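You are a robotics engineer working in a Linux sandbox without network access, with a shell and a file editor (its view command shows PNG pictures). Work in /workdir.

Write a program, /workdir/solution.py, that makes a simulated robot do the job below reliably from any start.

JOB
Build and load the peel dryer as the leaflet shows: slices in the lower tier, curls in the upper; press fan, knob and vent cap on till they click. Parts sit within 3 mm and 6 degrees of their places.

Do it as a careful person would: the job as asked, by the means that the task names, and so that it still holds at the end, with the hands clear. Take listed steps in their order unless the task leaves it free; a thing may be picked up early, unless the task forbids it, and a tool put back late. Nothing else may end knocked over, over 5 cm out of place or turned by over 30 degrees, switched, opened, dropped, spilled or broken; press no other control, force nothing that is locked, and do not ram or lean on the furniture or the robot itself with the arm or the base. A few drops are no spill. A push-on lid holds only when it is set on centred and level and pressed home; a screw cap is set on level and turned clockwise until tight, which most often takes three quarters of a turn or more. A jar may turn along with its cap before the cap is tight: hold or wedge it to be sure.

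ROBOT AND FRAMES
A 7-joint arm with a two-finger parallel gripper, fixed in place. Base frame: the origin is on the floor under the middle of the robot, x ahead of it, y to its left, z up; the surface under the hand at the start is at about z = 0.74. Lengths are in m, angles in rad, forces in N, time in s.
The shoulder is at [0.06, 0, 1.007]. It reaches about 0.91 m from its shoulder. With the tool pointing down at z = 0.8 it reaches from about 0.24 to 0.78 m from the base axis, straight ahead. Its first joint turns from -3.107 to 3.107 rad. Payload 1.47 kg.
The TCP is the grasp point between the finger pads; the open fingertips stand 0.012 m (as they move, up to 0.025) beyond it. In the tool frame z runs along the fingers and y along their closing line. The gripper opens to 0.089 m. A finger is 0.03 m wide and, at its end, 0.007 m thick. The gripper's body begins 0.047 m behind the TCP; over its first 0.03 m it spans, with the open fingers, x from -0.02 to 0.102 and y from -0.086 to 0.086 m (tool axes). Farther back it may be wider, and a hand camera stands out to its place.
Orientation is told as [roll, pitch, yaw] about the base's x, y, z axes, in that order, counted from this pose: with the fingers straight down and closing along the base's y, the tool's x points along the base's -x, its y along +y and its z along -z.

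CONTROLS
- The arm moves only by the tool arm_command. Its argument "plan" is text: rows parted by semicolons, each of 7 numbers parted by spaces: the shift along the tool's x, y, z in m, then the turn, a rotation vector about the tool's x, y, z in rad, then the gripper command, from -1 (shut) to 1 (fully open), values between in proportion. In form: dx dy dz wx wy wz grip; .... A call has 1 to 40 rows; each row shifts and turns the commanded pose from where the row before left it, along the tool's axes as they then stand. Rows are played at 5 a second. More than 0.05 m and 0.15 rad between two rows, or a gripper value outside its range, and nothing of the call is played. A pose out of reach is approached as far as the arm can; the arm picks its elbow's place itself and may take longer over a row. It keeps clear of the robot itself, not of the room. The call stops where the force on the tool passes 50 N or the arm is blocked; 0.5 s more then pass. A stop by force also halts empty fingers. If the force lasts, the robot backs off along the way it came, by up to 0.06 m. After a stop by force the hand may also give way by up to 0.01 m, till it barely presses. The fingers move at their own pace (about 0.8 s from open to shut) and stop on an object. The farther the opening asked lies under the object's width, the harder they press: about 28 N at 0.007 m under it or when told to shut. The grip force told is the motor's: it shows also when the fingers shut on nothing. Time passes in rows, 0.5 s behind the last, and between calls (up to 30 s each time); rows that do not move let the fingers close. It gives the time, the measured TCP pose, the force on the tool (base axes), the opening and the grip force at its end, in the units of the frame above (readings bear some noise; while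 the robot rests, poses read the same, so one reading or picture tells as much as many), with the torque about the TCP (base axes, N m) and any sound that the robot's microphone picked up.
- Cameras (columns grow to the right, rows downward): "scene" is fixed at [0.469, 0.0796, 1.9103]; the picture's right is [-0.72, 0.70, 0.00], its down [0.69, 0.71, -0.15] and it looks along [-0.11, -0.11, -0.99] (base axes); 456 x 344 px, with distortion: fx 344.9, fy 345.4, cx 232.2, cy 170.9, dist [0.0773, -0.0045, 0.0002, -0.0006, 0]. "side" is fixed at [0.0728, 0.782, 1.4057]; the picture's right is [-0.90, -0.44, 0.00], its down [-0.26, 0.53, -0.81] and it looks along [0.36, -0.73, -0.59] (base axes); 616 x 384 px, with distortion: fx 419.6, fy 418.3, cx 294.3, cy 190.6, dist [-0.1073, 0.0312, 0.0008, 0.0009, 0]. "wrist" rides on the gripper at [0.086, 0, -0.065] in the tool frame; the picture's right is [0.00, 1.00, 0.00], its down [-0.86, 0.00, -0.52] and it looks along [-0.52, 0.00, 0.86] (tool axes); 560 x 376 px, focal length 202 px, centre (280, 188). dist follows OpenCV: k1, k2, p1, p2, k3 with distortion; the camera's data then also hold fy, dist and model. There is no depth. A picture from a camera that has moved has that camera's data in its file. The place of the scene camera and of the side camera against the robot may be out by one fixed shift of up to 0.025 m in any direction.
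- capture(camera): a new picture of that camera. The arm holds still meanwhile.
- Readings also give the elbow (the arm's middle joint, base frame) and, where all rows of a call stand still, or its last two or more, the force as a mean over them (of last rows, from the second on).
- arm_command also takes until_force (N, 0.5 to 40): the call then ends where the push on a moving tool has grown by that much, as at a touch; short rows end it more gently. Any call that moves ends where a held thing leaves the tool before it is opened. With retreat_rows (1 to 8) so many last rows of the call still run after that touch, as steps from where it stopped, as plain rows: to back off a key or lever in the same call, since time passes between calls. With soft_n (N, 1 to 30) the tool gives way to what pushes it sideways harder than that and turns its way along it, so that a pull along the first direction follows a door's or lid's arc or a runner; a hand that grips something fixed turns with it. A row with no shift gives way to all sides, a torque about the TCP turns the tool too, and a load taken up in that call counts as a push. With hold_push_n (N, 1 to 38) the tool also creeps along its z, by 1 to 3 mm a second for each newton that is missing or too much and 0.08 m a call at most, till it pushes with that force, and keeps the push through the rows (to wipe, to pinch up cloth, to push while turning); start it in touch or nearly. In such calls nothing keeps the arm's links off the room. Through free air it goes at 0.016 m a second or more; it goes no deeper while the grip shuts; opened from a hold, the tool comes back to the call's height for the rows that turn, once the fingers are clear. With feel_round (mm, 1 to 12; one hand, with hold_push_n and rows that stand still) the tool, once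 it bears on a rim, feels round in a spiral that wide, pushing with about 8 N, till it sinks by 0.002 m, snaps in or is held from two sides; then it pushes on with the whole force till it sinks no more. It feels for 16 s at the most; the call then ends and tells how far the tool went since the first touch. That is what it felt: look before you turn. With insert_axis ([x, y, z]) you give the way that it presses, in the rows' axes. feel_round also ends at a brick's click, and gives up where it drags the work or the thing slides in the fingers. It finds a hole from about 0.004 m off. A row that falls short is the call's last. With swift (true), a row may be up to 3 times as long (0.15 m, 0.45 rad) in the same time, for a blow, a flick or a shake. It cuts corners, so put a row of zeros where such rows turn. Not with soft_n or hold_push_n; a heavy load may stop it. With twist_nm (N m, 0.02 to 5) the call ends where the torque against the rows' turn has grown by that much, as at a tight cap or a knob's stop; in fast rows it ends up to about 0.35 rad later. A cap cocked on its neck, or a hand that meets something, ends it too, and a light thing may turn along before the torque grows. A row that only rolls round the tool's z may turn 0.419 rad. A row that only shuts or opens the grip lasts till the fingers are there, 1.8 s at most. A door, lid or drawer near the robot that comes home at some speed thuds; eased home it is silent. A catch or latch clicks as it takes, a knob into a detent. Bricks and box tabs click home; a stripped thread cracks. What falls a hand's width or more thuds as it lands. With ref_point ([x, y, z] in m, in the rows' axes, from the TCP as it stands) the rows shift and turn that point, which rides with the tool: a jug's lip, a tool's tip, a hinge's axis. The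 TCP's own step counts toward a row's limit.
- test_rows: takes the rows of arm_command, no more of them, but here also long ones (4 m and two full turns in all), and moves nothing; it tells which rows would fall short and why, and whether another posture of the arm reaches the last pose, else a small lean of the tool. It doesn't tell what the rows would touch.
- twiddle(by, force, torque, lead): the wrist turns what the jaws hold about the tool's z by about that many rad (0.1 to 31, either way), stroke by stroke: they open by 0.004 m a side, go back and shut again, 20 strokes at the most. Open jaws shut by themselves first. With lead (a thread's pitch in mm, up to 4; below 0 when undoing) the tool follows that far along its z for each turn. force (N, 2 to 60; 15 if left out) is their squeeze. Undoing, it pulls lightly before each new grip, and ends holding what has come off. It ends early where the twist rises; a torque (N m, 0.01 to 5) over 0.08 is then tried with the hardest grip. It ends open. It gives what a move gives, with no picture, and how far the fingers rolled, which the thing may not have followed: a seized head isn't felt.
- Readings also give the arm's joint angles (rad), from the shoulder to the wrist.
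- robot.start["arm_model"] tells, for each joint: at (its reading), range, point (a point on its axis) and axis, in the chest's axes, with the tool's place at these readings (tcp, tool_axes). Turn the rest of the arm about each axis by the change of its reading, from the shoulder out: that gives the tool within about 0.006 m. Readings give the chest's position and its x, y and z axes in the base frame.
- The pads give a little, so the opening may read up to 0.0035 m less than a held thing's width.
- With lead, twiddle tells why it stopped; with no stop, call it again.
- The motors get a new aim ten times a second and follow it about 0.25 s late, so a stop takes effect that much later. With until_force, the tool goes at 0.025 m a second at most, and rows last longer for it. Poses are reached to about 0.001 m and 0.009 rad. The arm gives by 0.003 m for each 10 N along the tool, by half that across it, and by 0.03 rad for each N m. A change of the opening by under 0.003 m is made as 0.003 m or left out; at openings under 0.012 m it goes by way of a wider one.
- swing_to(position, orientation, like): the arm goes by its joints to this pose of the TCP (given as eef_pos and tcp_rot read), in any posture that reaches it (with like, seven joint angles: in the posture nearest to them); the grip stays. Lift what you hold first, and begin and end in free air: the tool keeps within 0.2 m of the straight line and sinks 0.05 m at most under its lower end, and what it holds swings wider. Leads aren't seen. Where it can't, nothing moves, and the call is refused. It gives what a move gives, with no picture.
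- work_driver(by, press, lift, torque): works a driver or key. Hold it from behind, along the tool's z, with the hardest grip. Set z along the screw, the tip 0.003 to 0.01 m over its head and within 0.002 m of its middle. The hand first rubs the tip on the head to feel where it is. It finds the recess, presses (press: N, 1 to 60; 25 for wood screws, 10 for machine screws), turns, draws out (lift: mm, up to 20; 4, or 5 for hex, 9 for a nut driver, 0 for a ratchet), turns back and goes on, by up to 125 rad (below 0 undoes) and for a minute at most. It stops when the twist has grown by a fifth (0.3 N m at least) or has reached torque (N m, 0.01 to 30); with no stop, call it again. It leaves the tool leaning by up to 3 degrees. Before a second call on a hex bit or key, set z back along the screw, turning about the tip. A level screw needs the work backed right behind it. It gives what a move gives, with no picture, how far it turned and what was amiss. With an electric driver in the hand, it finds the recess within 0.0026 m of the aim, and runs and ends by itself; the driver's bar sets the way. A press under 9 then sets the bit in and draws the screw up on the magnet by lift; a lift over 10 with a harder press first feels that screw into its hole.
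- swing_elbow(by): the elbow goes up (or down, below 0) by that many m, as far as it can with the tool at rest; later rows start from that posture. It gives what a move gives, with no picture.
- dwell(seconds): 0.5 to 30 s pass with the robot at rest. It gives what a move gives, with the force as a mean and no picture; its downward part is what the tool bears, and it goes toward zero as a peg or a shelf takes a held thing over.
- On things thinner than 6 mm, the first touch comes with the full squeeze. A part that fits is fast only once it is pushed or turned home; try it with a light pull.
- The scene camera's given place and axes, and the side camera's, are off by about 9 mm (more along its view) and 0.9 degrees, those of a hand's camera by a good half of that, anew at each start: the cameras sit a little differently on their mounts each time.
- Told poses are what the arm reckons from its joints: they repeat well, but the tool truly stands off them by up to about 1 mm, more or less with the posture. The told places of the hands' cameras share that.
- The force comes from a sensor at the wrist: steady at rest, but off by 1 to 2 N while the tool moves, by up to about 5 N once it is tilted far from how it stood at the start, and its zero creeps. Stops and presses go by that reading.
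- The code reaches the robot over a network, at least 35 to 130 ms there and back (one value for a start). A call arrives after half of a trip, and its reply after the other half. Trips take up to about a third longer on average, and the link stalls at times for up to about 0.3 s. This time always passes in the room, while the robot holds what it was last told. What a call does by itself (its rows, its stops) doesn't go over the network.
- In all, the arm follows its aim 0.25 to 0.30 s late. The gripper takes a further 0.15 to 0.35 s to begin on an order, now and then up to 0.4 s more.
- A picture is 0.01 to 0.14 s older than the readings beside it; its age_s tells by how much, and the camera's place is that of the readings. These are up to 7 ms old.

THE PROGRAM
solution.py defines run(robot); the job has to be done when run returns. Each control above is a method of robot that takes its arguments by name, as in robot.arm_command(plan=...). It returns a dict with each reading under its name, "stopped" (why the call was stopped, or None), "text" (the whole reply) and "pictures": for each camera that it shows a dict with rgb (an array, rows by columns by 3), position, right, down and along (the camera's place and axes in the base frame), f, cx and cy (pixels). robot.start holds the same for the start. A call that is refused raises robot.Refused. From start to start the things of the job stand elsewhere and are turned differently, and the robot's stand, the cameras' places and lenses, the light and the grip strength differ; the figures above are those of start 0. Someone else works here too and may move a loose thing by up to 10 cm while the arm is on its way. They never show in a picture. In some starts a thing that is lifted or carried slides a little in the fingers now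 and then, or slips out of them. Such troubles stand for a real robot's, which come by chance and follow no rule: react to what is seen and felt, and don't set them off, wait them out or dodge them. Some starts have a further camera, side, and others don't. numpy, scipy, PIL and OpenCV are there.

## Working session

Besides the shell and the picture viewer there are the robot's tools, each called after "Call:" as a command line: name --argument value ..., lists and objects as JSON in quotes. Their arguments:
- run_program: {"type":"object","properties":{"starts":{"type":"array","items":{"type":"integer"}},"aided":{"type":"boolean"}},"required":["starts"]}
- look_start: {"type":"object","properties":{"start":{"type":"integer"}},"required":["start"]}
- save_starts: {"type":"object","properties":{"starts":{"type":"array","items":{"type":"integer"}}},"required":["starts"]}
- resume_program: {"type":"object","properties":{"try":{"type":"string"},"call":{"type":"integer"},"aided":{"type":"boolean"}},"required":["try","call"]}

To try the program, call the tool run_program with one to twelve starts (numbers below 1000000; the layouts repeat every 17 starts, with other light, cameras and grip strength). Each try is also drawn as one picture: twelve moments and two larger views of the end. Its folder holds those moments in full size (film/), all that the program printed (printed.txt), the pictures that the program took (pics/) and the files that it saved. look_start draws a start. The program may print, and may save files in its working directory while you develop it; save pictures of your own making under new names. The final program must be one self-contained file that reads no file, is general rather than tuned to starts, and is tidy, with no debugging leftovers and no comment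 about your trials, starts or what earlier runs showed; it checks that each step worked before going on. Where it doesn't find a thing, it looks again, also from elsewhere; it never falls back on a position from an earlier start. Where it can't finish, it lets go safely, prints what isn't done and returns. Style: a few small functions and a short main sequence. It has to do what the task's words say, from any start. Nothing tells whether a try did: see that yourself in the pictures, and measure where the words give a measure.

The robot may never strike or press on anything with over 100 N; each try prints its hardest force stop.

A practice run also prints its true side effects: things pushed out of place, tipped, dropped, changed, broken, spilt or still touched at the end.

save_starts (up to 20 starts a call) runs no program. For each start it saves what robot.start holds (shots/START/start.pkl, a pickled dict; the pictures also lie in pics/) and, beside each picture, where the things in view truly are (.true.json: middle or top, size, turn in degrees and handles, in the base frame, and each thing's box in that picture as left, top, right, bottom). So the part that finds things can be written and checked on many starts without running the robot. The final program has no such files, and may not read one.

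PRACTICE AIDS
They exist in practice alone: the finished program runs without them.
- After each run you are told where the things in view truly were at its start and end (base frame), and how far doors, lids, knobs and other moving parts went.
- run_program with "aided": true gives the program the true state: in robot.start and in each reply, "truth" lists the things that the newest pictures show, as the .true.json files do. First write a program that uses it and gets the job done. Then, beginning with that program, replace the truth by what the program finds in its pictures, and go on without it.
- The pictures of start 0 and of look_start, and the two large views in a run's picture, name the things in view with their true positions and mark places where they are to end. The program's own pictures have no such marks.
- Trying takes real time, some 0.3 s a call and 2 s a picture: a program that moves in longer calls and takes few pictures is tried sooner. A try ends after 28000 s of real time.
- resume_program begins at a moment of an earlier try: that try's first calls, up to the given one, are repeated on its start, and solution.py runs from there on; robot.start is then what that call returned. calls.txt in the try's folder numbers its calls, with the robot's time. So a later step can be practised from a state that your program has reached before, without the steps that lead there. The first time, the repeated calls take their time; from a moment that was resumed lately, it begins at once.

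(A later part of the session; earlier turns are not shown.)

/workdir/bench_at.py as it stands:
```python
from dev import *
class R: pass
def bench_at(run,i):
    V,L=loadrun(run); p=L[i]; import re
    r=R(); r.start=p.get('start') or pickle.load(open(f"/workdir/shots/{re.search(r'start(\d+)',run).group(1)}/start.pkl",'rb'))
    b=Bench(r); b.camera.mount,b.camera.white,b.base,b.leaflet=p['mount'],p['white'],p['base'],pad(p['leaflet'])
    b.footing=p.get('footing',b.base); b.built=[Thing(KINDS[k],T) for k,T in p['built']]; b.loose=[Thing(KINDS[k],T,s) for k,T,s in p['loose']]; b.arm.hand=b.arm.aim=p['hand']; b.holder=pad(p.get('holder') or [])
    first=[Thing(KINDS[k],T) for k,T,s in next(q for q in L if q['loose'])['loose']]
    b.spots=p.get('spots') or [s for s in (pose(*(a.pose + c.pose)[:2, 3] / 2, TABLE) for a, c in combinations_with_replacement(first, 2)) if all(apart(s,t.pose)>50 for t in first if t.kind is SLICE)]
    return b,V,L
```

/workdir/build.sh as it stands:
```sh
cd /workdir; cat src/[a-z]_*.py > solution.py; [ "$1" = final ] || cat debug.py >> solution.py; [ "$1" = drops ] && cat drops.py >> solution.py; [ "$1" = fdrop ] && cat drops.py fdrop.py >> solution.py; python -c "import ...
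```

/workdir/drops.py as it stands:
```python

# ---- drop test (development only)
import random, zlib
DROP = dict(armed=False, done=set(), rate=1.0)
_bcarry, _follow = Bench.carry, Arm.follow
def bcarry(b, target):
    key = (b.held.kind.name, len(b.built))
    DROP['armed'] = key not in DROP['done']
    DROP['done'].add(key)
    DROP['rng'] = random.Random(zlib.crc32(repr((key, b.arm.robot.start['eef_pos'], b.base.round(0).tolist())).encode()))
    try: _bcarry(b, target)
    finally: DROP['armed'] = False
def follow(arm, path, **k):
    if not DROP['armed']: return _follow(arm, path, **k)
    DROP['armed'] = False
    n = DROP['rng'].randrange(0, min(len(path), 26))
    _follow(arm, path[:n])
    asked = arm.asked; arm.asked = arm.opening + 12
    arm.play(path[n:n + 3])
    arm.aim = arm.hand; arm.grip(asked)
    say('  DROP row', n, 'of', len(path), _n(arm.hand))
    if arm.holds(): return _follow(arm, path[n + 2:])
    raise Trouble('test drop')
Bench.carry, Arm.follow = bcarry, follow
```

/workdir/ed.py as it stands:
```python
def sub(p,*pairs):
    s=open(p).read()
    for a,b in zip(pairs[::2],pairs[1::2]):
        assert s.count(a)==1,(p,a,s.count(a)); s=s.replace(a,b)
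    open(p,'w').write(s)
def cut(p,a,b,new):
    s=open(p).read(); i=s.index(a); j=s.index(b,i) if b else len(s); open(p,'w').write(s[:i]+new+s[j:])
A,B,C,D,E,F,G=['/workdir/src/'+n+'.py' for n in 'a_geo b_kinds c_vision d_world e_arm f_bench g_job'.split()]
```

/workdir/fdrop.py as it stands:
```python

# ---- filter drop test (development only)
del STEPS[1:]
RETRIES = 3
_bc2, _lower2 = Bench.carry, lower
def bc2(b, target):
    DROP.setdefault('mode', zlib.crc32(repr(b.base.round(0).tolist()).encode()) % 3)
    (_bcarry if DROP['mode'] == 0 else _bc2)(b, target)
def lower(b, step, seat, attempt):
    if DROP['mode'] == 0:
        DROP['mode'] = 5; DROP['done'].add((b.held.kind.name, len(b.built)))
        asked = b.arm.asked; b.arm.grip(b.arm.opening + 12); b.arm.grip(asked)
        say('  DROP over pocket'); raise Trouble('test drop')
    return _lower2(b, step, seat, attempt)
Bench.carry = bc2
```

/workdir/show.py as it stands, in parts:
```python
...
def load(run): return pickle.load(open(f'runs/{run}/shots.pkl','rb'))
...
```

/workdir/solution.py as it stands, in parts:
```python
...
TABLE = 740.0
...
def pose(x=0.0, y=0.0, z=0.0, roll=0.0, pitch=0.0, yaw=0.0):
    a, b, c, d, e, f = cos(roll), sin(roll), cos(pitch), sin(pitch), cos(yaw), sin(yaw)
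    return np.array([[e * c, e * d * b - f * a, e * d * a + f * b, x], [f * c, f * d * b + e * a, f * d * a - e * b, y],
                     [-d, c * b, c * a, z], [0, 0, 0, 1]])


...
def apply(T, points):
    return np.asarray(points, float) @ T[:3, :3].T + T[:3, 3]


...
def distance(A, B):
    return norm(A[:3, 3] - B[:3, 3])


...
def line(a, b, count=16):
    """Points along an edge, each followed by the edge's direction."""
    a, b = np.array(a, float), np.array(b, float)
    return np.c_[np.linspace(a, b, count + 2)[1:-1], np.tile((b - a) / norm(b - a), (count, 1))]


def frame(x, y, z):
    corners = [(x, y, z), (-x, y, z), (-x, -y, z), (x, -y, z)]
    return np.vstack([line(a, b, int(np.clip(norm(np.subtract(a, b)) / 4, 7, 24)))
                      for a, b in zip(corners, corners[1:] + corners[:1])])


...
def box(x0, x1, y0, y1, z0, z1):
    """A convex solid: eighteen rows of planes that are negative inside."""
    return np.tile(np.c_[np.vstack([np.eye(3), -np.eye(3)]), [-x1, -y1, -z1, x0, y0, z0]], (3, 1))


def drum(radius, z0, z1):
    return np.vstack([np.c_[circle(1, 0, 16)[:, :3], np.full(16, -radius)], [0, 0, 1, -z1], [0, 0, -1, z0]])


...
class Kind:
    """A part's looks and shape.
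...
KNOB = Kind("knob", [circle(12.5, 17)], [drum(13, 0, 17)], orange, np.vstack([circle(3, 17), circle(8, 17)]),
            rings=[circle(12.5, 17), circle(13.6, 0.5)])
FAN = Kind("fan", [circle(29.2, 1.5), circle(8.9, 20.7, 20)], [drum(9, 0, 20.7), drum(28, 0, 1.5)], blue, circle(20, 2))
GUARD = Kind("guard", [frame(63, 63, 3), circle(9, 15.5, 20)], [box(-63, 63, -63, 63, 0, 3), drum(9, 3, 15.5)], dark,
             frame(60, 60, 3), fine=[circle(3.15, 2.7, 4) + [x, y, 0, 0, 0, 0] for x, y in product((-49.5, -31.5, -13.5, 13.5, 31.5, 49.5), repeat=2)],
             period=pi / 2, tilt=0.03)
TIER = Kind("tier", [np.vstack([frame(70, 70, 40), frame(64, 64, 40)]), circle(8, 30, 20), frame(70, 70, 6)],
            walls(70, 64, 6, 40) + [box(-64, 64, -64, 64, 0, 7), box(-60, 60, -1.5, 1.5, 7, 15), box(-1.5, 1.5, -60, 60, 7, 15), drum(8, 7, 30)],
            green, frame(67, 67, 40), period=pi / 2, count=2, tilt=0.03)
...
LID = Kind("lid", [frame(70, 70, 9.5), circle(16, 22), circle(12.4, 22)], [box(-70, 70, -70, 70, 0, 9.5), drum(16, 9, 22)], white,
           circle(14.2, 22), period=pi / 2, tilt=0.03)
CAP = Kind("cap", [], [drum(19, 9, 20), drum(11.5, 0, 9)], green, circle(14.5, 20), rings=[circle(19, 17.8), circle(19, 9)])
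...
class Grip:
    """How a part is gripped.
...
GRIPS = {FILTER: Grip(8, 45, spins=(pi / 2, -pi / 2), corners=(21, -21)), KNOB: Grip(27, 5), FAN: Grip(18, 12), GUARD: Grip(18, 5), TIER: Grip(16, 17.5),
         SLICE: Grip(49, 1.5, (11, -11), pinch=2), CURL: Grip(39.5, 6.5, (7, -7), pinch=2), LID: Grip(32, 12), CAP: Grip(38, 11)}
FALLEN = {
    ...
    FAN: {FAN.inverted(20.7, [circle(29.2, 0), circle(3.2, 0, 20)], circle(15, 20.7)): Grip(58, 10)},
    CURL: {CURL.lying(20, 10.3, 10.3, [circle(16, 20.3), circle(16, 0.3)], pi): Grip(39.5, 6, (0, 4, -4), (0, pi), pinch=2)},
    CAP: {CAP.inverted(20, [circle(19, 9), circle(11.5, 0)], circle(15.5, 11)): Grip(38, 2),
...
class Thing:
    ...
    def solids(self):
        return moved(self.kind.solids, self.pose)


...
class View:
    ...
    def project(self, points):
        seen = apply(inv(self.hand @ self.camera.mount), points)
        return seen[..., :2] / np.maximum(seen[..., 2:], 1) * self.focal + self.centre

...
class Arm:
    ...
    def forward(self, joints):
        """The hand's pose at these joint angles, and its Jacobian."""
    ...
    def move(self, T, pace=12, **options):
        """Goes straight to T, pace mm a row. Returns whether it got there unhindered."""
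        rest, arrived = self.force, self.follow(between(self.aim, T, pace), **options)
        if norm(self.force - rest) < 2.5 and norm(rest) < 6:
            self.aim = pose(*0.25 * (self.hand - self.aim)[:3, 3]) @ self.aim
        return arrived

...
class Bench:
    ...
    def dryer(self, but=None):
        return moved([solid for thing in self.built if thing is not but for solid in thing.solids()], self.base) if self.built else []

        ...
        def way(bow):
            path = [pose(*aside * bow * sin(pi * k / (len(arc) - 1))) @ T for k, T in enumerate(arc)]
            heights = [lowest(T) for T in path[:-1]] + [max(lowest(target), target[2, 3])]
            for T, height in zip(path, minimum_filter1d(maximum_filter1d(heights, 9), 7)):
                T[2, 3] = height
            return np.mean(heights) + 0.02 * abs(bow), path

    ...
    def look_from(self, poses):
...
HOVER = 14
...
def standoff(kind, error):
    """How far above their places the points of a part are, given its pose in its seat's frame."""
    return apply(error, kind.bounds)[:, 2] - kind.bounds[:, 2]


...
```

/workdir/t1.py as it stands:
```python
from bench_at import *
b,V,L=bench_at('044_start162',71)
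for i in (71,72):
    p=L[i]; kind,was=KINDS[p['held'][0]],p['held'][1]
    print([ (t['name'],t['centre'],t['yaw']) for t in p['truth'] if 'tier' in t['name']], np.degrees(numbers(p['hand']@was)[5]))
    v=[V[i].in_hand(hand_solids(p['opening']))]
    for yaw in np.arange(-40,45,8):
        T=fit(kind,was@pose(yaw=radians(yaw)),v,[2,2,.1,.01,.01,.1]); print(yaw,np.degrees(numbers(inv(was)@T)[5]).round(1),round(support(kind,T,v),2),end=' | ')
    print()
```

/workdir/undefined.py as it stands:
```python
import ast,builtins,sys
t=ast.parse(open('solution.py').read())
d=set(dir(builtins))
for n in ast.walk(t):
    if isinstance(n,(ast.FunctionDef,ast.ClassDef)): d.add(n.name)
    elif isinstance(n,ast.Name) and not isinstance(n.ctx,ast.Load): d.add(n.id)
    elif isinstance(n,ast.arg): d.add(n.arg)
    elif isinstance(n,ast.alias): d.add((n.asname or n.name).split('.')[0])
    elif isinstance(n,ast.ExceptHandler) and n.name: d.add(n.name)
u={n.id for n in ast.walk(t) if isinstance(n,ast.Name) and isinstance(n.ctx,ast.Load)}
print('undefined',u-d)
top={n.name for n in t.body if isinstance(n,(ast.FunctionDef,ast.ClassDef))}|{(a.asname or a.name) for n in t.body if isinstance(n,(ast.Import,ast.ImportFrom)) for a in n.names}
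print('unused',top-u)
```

View /workdir/runs/044_start170/film.png

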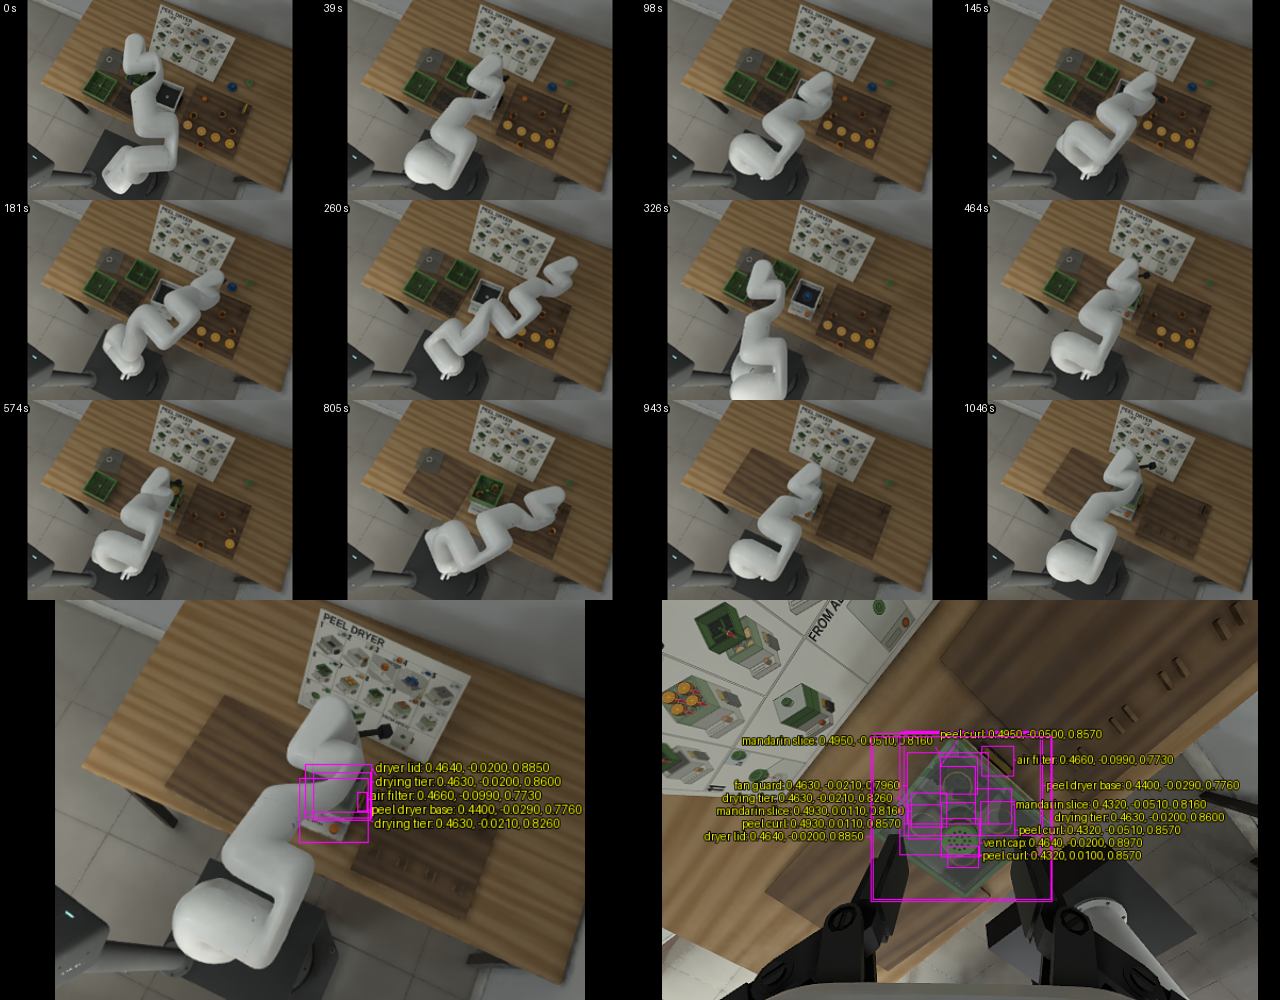

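```bash
cd /workdir && ls *.png | head -40; ls runs/044_start170/film; ls runs/002_start0 runs/002_start0/pics | head -30
```

```text
o.png
00_0s.png
01_39s.png
02_98s.png
03_145s.png
04_181s.png
05_260s.png
06_326s.png
07_464s.png
08_574s.png
09_805s.png
10_943s.png
11_1046s.png
runs/002_start0:
calls.txt
film.png
printed.txt
shots.pkl
solution.pyls: cannot access 'runs/002_start0/pics': No such file or directory
```

```bash
cd /workdir && python - <<'E'
import pickle,cv2,numpy as np
S=pickle.load(open('runs/002_start0/shots.pkl','rb'))
print(type(S),len(S)); s=S[0] if isinstance(S,list) else list(S.values())[0]
print(type(s), s.keys() if hasattr(s,'keys') else len(s))
ims=[(x['rgb'] if 'rgb' in x else x['pic']['rgb']) for x in (S if isinstance(S,list) else S.values())]
ims=[cv2.resize(i,None,fx=.5,fy=.5,interpolation=cv2.INTER_AREA) for i in ims if i.shape[:2]==(376,560)]
while len(ims)%5: ims.append(ims[0]*0)
cv2.imwrite('o.png',np.vstack([np.hstack(ims[i:i+5]) for i in range(0,len(ims),5)])[...,::-1])
E
```

```text
<class 'list'> 13
<class 'dict'> dict_keys(['position', 'right', 'down', 'along', 'f', 'cx', 'cy', 'age_s', 'rgb', 'eef_pos', 'tcp_rot', 'name', 'truth'])
```

View /workdir/o.png

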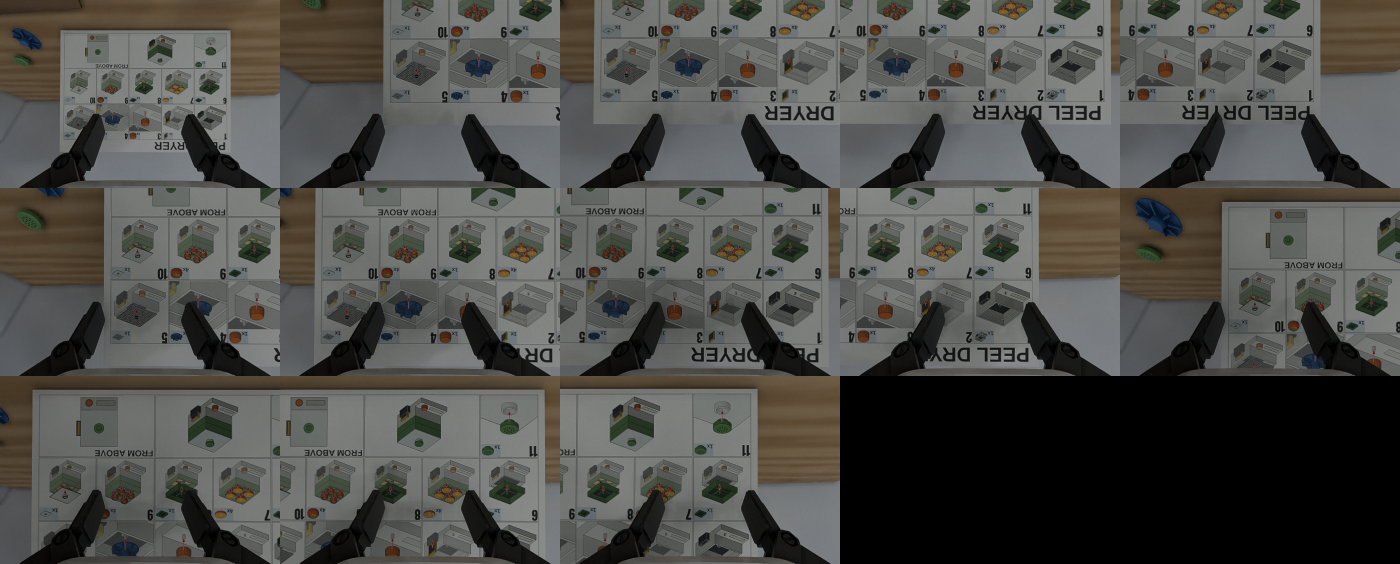

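```bash
cd /workdir && python - <<'E'
import pickle,cv2,numpy as np
S=pickle.load(open('runs/002_start0/shots.pkl','rb'))
im=S[6]['rgb'][50:180,75:330][::-1,::-1]
im=cv2.resize(np.clip(im*2.0,0,255).astype(np.uint8),None,fx=6,fy=6,interpolation=cv2.INTER_LANCZOS4)
cv2.imwrite('o.png',im[...,::-1])
E
```

```text
(no output)
```

View /workdir/o.png

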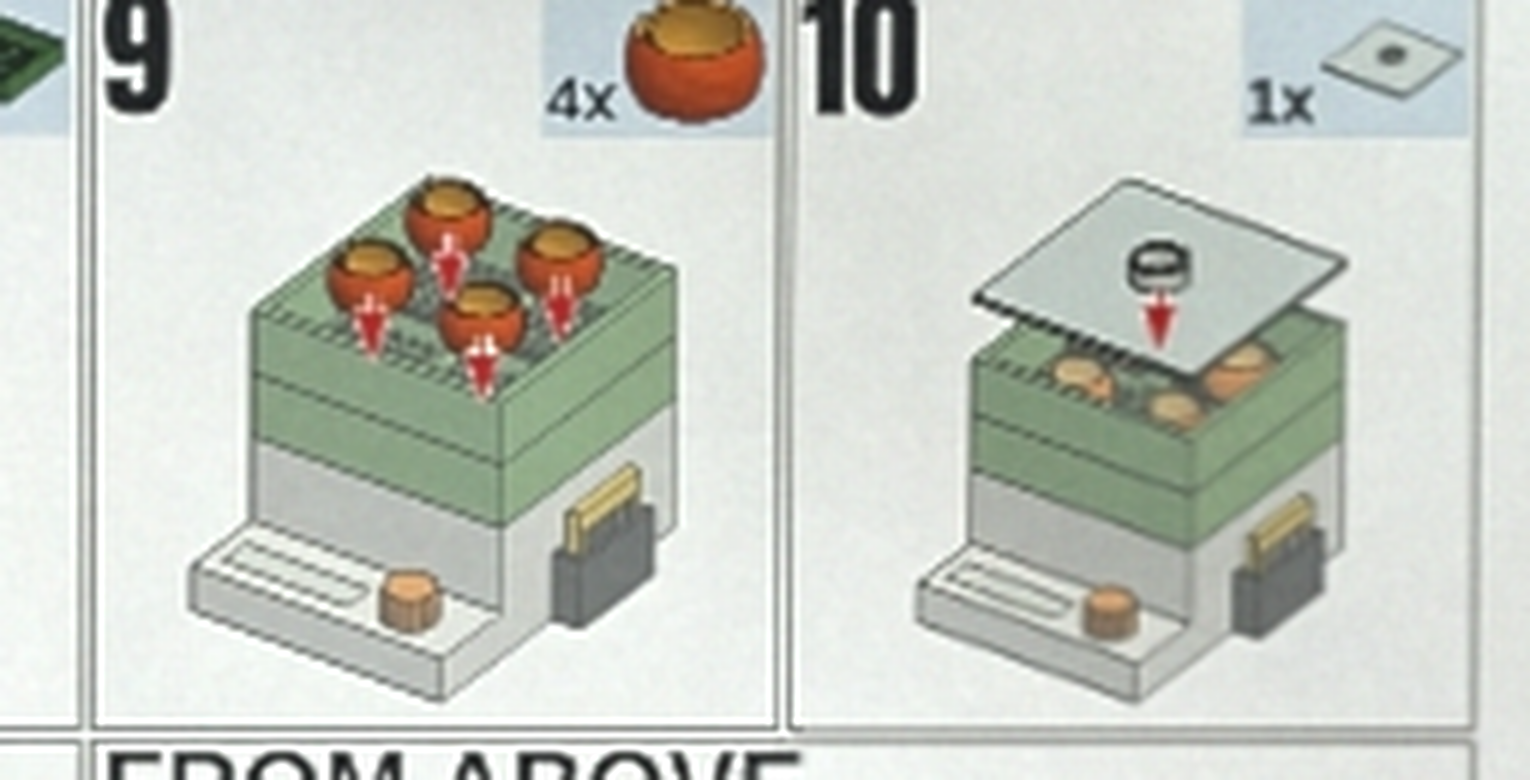

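```bash
cd /workdir && sh build.sh final && python undefined.py && grep -n -B3 -A2 "^# ---" solution.py | cut -c1-70 | head -70; awk '{print length}' solution.py | sort -n | tail -5; awk 'length>140' solution.py | wc -l; grep -n "#" solution.py | grep -v -- "----"; grep -n -i -E "open\(|pickle|truth|debug|print\(|start [0-9]" solution.py
```

```text
undefined set()
unused {'run'}
26-    """A step did not work."""
27-
28-
29:# ---------------------------------------------------------------- 
30-
31-def pose(x=0.0, y=0.0, z=0.0, roll=0.0, pitch=0.0, yaw=0.0):
--
177-    finger = np.vstack([shell(-15, 15, half, half + 7, low, low + 
178-                        shell(-19, 19, half + 8, half + 42, low + 
179-    return np.vstack([finger, finger * [1, -1, 1], shell(-102, 20,
180:# ----------------------------------------------------------------
181-
182-def green(r, g, b):
--
360-         Step(CURL, quarters(107), 8, fall=3),
361-         Step(LID, [pose(z=134)], 6, way=INTO_FRAME),
362-         Step(CAP, [pose(z=148)], 8, top=(0, 0, 20), clicks=True)]
363:# ----------------------------------------------------------------
364-
365-FAINT = 0.3
--
593-               key=lambda T: sum(view.tints(white, apply(T, panel)
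594-
595-
596:# ----------------------------------------------------------------
597-
598-FIRM = 1.3
--
734-        self.aim = self.hand
735-
736-
737:# ----------------------------------------------------------------
738-
739-class Bench:
--
941-        self.held = Thing(kind, T, support(kind, T, views))
942-
943-
944:# ----------------------------------------------------------------
945-
946-HOVER = 14
--
1073-    return pose(z=TABLE + 21 - apply(hand, points)[:, 2].min()) @
1074-
1075-
1076:# ---------------------------------------------------------------
1077-
1078-def choose(bench, step, seats):
--
1182-            bench.hunt(step.forms, pose(z=10) @ spot)
1183-
1184-
1185:# ---------------------------------------------------------------
1186-
1187-def standoff(kind, error):
--
1309-    arm.grip(60)
1310-
1311-
1312:# ---------------------------------------------------------------
1313-
1314-def look_over(bench, step):
148
149
150
151
153
11
1200:        # The joint's play is used to bring the stack back over the housing.
1213:        # The first touch on the pocket tells how far the filter hangs out of the fingers.
1178:    print(f"Trying again: {trouble}.")
1410:        print("The dryer is built and loaded.")
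1414:        print(f"Stopped: {trouble}. Not done: {', '.join(step.kind.name for step in left) or 'centring the stack'}.")
```

```bash
cd /workdir && sed -i '1i\\n' src/b_kinds.py src/c_vision.py && sh build.sh final && grep -n -B2 "^# --.*\(parts\|seeing\)" solution.py | cut -c1-40; awk 'length>135 {print FILENAME": "$0}' src/*.py
```

```text
180-
181-
182:# ----------------------------------
--
365-
366-
367:# ----------------------------------
src/b_kinds.py:         return Kind(f"fallen {self.name}", edges, moved(self.solids, upright), self.colour, patch, [rings], share=self.share, upright=upright, **more)
src/b_kinds.py: LEAFLET = Kind("leaflet", [line((0, -210, 5), (0, 210, 5), 80), line((0, -210, 5), (153, -210, 260), 40), line((0, 210, 5), (153, 210, 260), 40)],
src/b_kinds.py:                [np.vstack([box(0, 200, -210, 210, 0, 260)[1:], [-0.857, 0, 0.515, -2.6]])], white, line((12, -200, 5), (12, 200, 5), 40), period=pi)
src/b_kinds.py:              frame(60, 60, 3), fine=[circle(3.15, 2.7, 4) + [x, y, 0, 0, 0, 0] for x, y in product((-49.5, -31.5, -13.5, 13.5, 31.5, 49.5), repeat=2)],
src/b_kinds.py:             walls(70, 64, 6, 40) + [box(-64, 64, -64, 64, 0, 7), box(-60, 60, -1.5, 1.5, 7, 15), box(-1.5, 1.5, -60, 60, 7, 15), drum(8, 7, 30)],
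src/b_kinds.py: GRIPS = {FILTER: Grip(8, 45, spins=(pi / 2, -pi / 2), corners=(21, -21)), KNOB: Grip(27, 5), FAN: Grip(18, 12), GUARD: Grip(18, 5), TIER: Grip(16, 17.5),
src/b_kinds.py:     FILTER: {Kind("fallen filter", [frame(27, 25, 8), frame(27, 25, 0)], [box(-27, 27, -25, 25, 0, 8)], yellow, line((20, -18, 8), (20, 18, 8)),
src/b_kinds.py: INTO_FRAME = rocked(63, 63, [(-3, -3, 5, 4, 4), (-3, -3, -3, 4, 4), (1.3, 1.3, -3, 4, 4), (1.2, 1.2, -3.6, 0, 0), (-0.4, -0.4, -4.2, 0, 0)])
src/c_vision.py:             hull = kind.rings[cv2.convexHull(self.project(apply(T, kind.rings[:, :3])).astype(np.float32), returnPoints=False)[:, 0], :3]
src/c_vision.py:             here, ahead, behind = (np.array([np.interp(np.arange(40) * way[-1] / 40 + shift, way[:-1], c, period=way[-1]) for c in hull.T]).T
src/e_arm.py:         return [self.forward(joints)[0] for joints in np.linspace(a, b, int(max(distance(start, end), 220 * np.abs(b - a).max()) / pace) + 3)]
src/f_bench.py:         return self.dryer() + self.leaflet + self.holder + [solid for thing in self.loose if thing is not but for solid in thing.solids()]
src/f_bench.py:         return self.look_from(pose(yaw=azimuth + radians(turn + shift)) @ pose(reach, 0, TABLE + 320 + abs(3 * shift), pitch=radians(lean), yaw=pi)
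src/f_bench.py:         known = [thing.pose for thing in self.loose if thing.kind in kinds] + [self.base @ thing.pose for thing in self.built if thing.kind in kinds]
src/g_job.py:         arm.move(pose(z=step.entry + HOVER - standoff(step.kind, inv(bench.base @ seat) @ arm.hand @ bench.held.pose).min()) @ arm.aim, 4)
```

```bash
cd /workdir && cp solution.py /tmp/before.py && python - <<'E'
from ed import *
sub(B,'self.colour, patch, [rings], share=self.share,','self.colour, patch, [rings],\n                    share=self.share,',
 '''LEAFLET = Kind("leaflet", [line((0, -210, 5), (0, 210, 5), 80), line((0, -210, 5), (153, -210, 260), 40), line((0, 210, 5), (153, 210, 260), 40)],
               [np.vstack([box(0, 200, -210, 210, 0, 260)[1:], [-0.857, 0, 0.515, -2.6]])], white, line(''',
 '''LEAFLET = Kind("leaflet", [line((0, -210, 5), (0, 210, 5), 80), *(line((0, y, 5), (153, y, 260), 40) for y in (-210, 210))],
               [np.vstack([box(0, 200, -210, 210, 0, 260)[1:], [-0.857, 0, 0.515, -2.6]])],
               white, line(''',
 '''[box(-63, 63, -63, 63, 0, 3), drum(9, 3, 15.5)], dark,
             frame(60, 60, 3), fine=''','''[box(-63, 63, -63, 63, 0, 3), drum(9, 3, 15.5)],
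             dark, frame(60, 60, 3),
             fine=''',
 'box(-60, 60, -1.5, 1.5, 7, 15), box(-1.5, 1.5, -60, 60, 7, 15), drum(8, 7, 30)],','box(-60, 60, -1.5, 1.5, 7, 15), box(-1.5, 1.5, -60, 60, 7, 15),\n                                    drum(8, 7, 30)],',
 'corners=(21, -21)), KNOB: Grip(27, 5), FAN: Grip(18, 12), GUARD: Grip(18, 5), TIER: Grip(16, 17.5),\n','corners=(21, -21)),\n         KNOB: Grip(27, 5), FAN: Grip(18, 12), GUARD: Grip(18, 5), TIER: Grip(16, 17.5), LID: Grip(32, 12), CAP: Grip(38, 11),\n',
 'pinch=2), LID: Grip(32, 12), CAP: Grip(38, 11)}','pinch=2)}',
 '[box(-27, 27, -25, 25, 0, 8)], yellow, line((20, -18, 8), (20, 18, 8)),\n                  period=2 * pi, tilt=0.06, upright','[box(-27, 27, -25, 25, 0, 8)],\n                  yellow, line((20, -18, 8), (20, 18, 8)), period=2 * pi, tilt=0.06,\n                  upright',
 '(1.3, 1.3, -3, 4, 4), (1.2,','(1.3, 1.3, -3, 4, 4),\n                             (1.2,')
sub(C,'''            hull = kind.rings[cv2.convexHull(self.project(apply(T, kind.rings[:, :3])).astype(np.float32), returnPoints=False)[:, 0], :3]
''','''            pixels = self.project(apply(T, kind.rings[:, :3])).astype(np.float32)
            hull = kind.rings[cv2.convexHull(pixels, returnPoints=False)[:, 0], :3]
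''','''            here, ahead, behind = (np.array([np.interp(np.arange(40) * way[-1] / 40 + shift,''','''            stops = np.arange(40) * way[-1] / 40
            here, ahead, behind = (np.array([np.interp(stops + shift,''')
sub(E,'''        return [self.forward(joints)[0] for joints in np.linspace(a, b, int(max(distance(start, end), 220 * np.abs(b - a).max()) / pace) + 3)]''',
'''        count = int(max(distance(start, end), 220 * np.abs(b - a).max()) / pace) + 3
        return [self.forward(joints)[0] for joints in np.linspace(a, b, count)]''')
sub(F,'''        return self.dryer() + self.leaflet + self.holder + [solid for thing in self.loose if thing is not but for solid in thing.solids()]''',
'''        loose = [solid for thing in self.loose if thing is not but for solid in thing.solids()]
        return self.dryer() + self.leaflet + self.holder + loose''',
'''        return self.look_from(pose(yaw=azimuth + radians(turn + shift)) @ pose(reach, 0, TABLE + 320 + abs(3 * shift), pitch=radians(lean), yaw=pi)''',
'''        height = TABLE + 320 + abs(3 * shift)
        return self.look_from(pose(yaw=azimuth + radians(turn + shift)) @ pose(reach, 0, height, pitch=radians(lean), yaw=pi)''',
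'''if thing.kind in kinds] + [self.base @ thing.pose''','''if thing.kind in kinds]
        known += [self.base @ thing.pose''')
sub(G,'''        arm.move(pose(z=step.entry + HOVER - standoff(step.kind, inv(bench.base @ seat) @ arm.hand @ bench.held.pose).min()) @ arm.aim, 4)''',
'''        height = standoff(step.kind, inv(bench.base @ seat) @ arm.hand @ bench.held.pose).min()
        arm.move(pose(z=step.entry + HOVER - height) @ arm.aim, 4)''')
E
sh build.sh final; python undefined.py; python - <<'E'
import importlib.util,numpy as np,sys
def load(p,n):
    s=importlib.util.spec_from_file_location(n,p); m=importlib.util.module_from_spec(s); sys.modules[n]=m; s.loader.exec_module(m); return m
a,b=load('/tmp/before.py','a'),load('/workdir/solution.py','b')
ka={(k.name,k.outline.tobytes()):k for k in [*a.GRIPS,a.BASE,a.LEAFLET]}
for k in [*b.GRIPS,b.BASE,b.LEAFLET]:
    o=ka[k.name,k.outline.tobytes()]
    assert all(np.array_equal(getattr(k,f),getattr(o,f)) for f in 'edges solids patch rings fine period count share tilt upright favour'.split()),k.name
    if k in b.GRIPS: assert vars(b.GRIPS[k])==vars(a.GRIPS[o])
assert np.array_equal(a.INTO_FRAME,b.INTO_FRAME); print('same')
E
python t1.py | cut -c1-120; awk 'length>135' solution.py | wc -l; wc -l solution.py; cp solution.py old/final_a.py; cp -r src old/src_v10
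```

```text
undefined set()
unused {'run'}
same
[('drying tier', [0.521, 0.069, 0.94], -80.0), ('drying tier', [0.549, 0.069, 0.826], -90.0)] -90.30402943141758
-40 -40.4 -0.01 | -32 -32.1 0.04 | -24 -24.5 0.05 | -16 -15.9 0.03 | -8 -7.9 0.07 | 0 0.2 0.12 | 8 8.0 0.29 | 16 16.0 0.
[('drying tier', [0.551, 0.069, 0.88], -80.0), ('drying tier', [0.549, 0.069, 0.826], -90.0)] -90.15184609895542
-40 -40.9 0.03 | -32 -31.7 0.03 | -24 -24.0 0.04 | -16 -15.8 0.07 | -8 -7.6 0.14 | 0 -0.6 0.15 | 8 8.0 0.3 | 16 16.1 0.1
0
1432 solution.py
```

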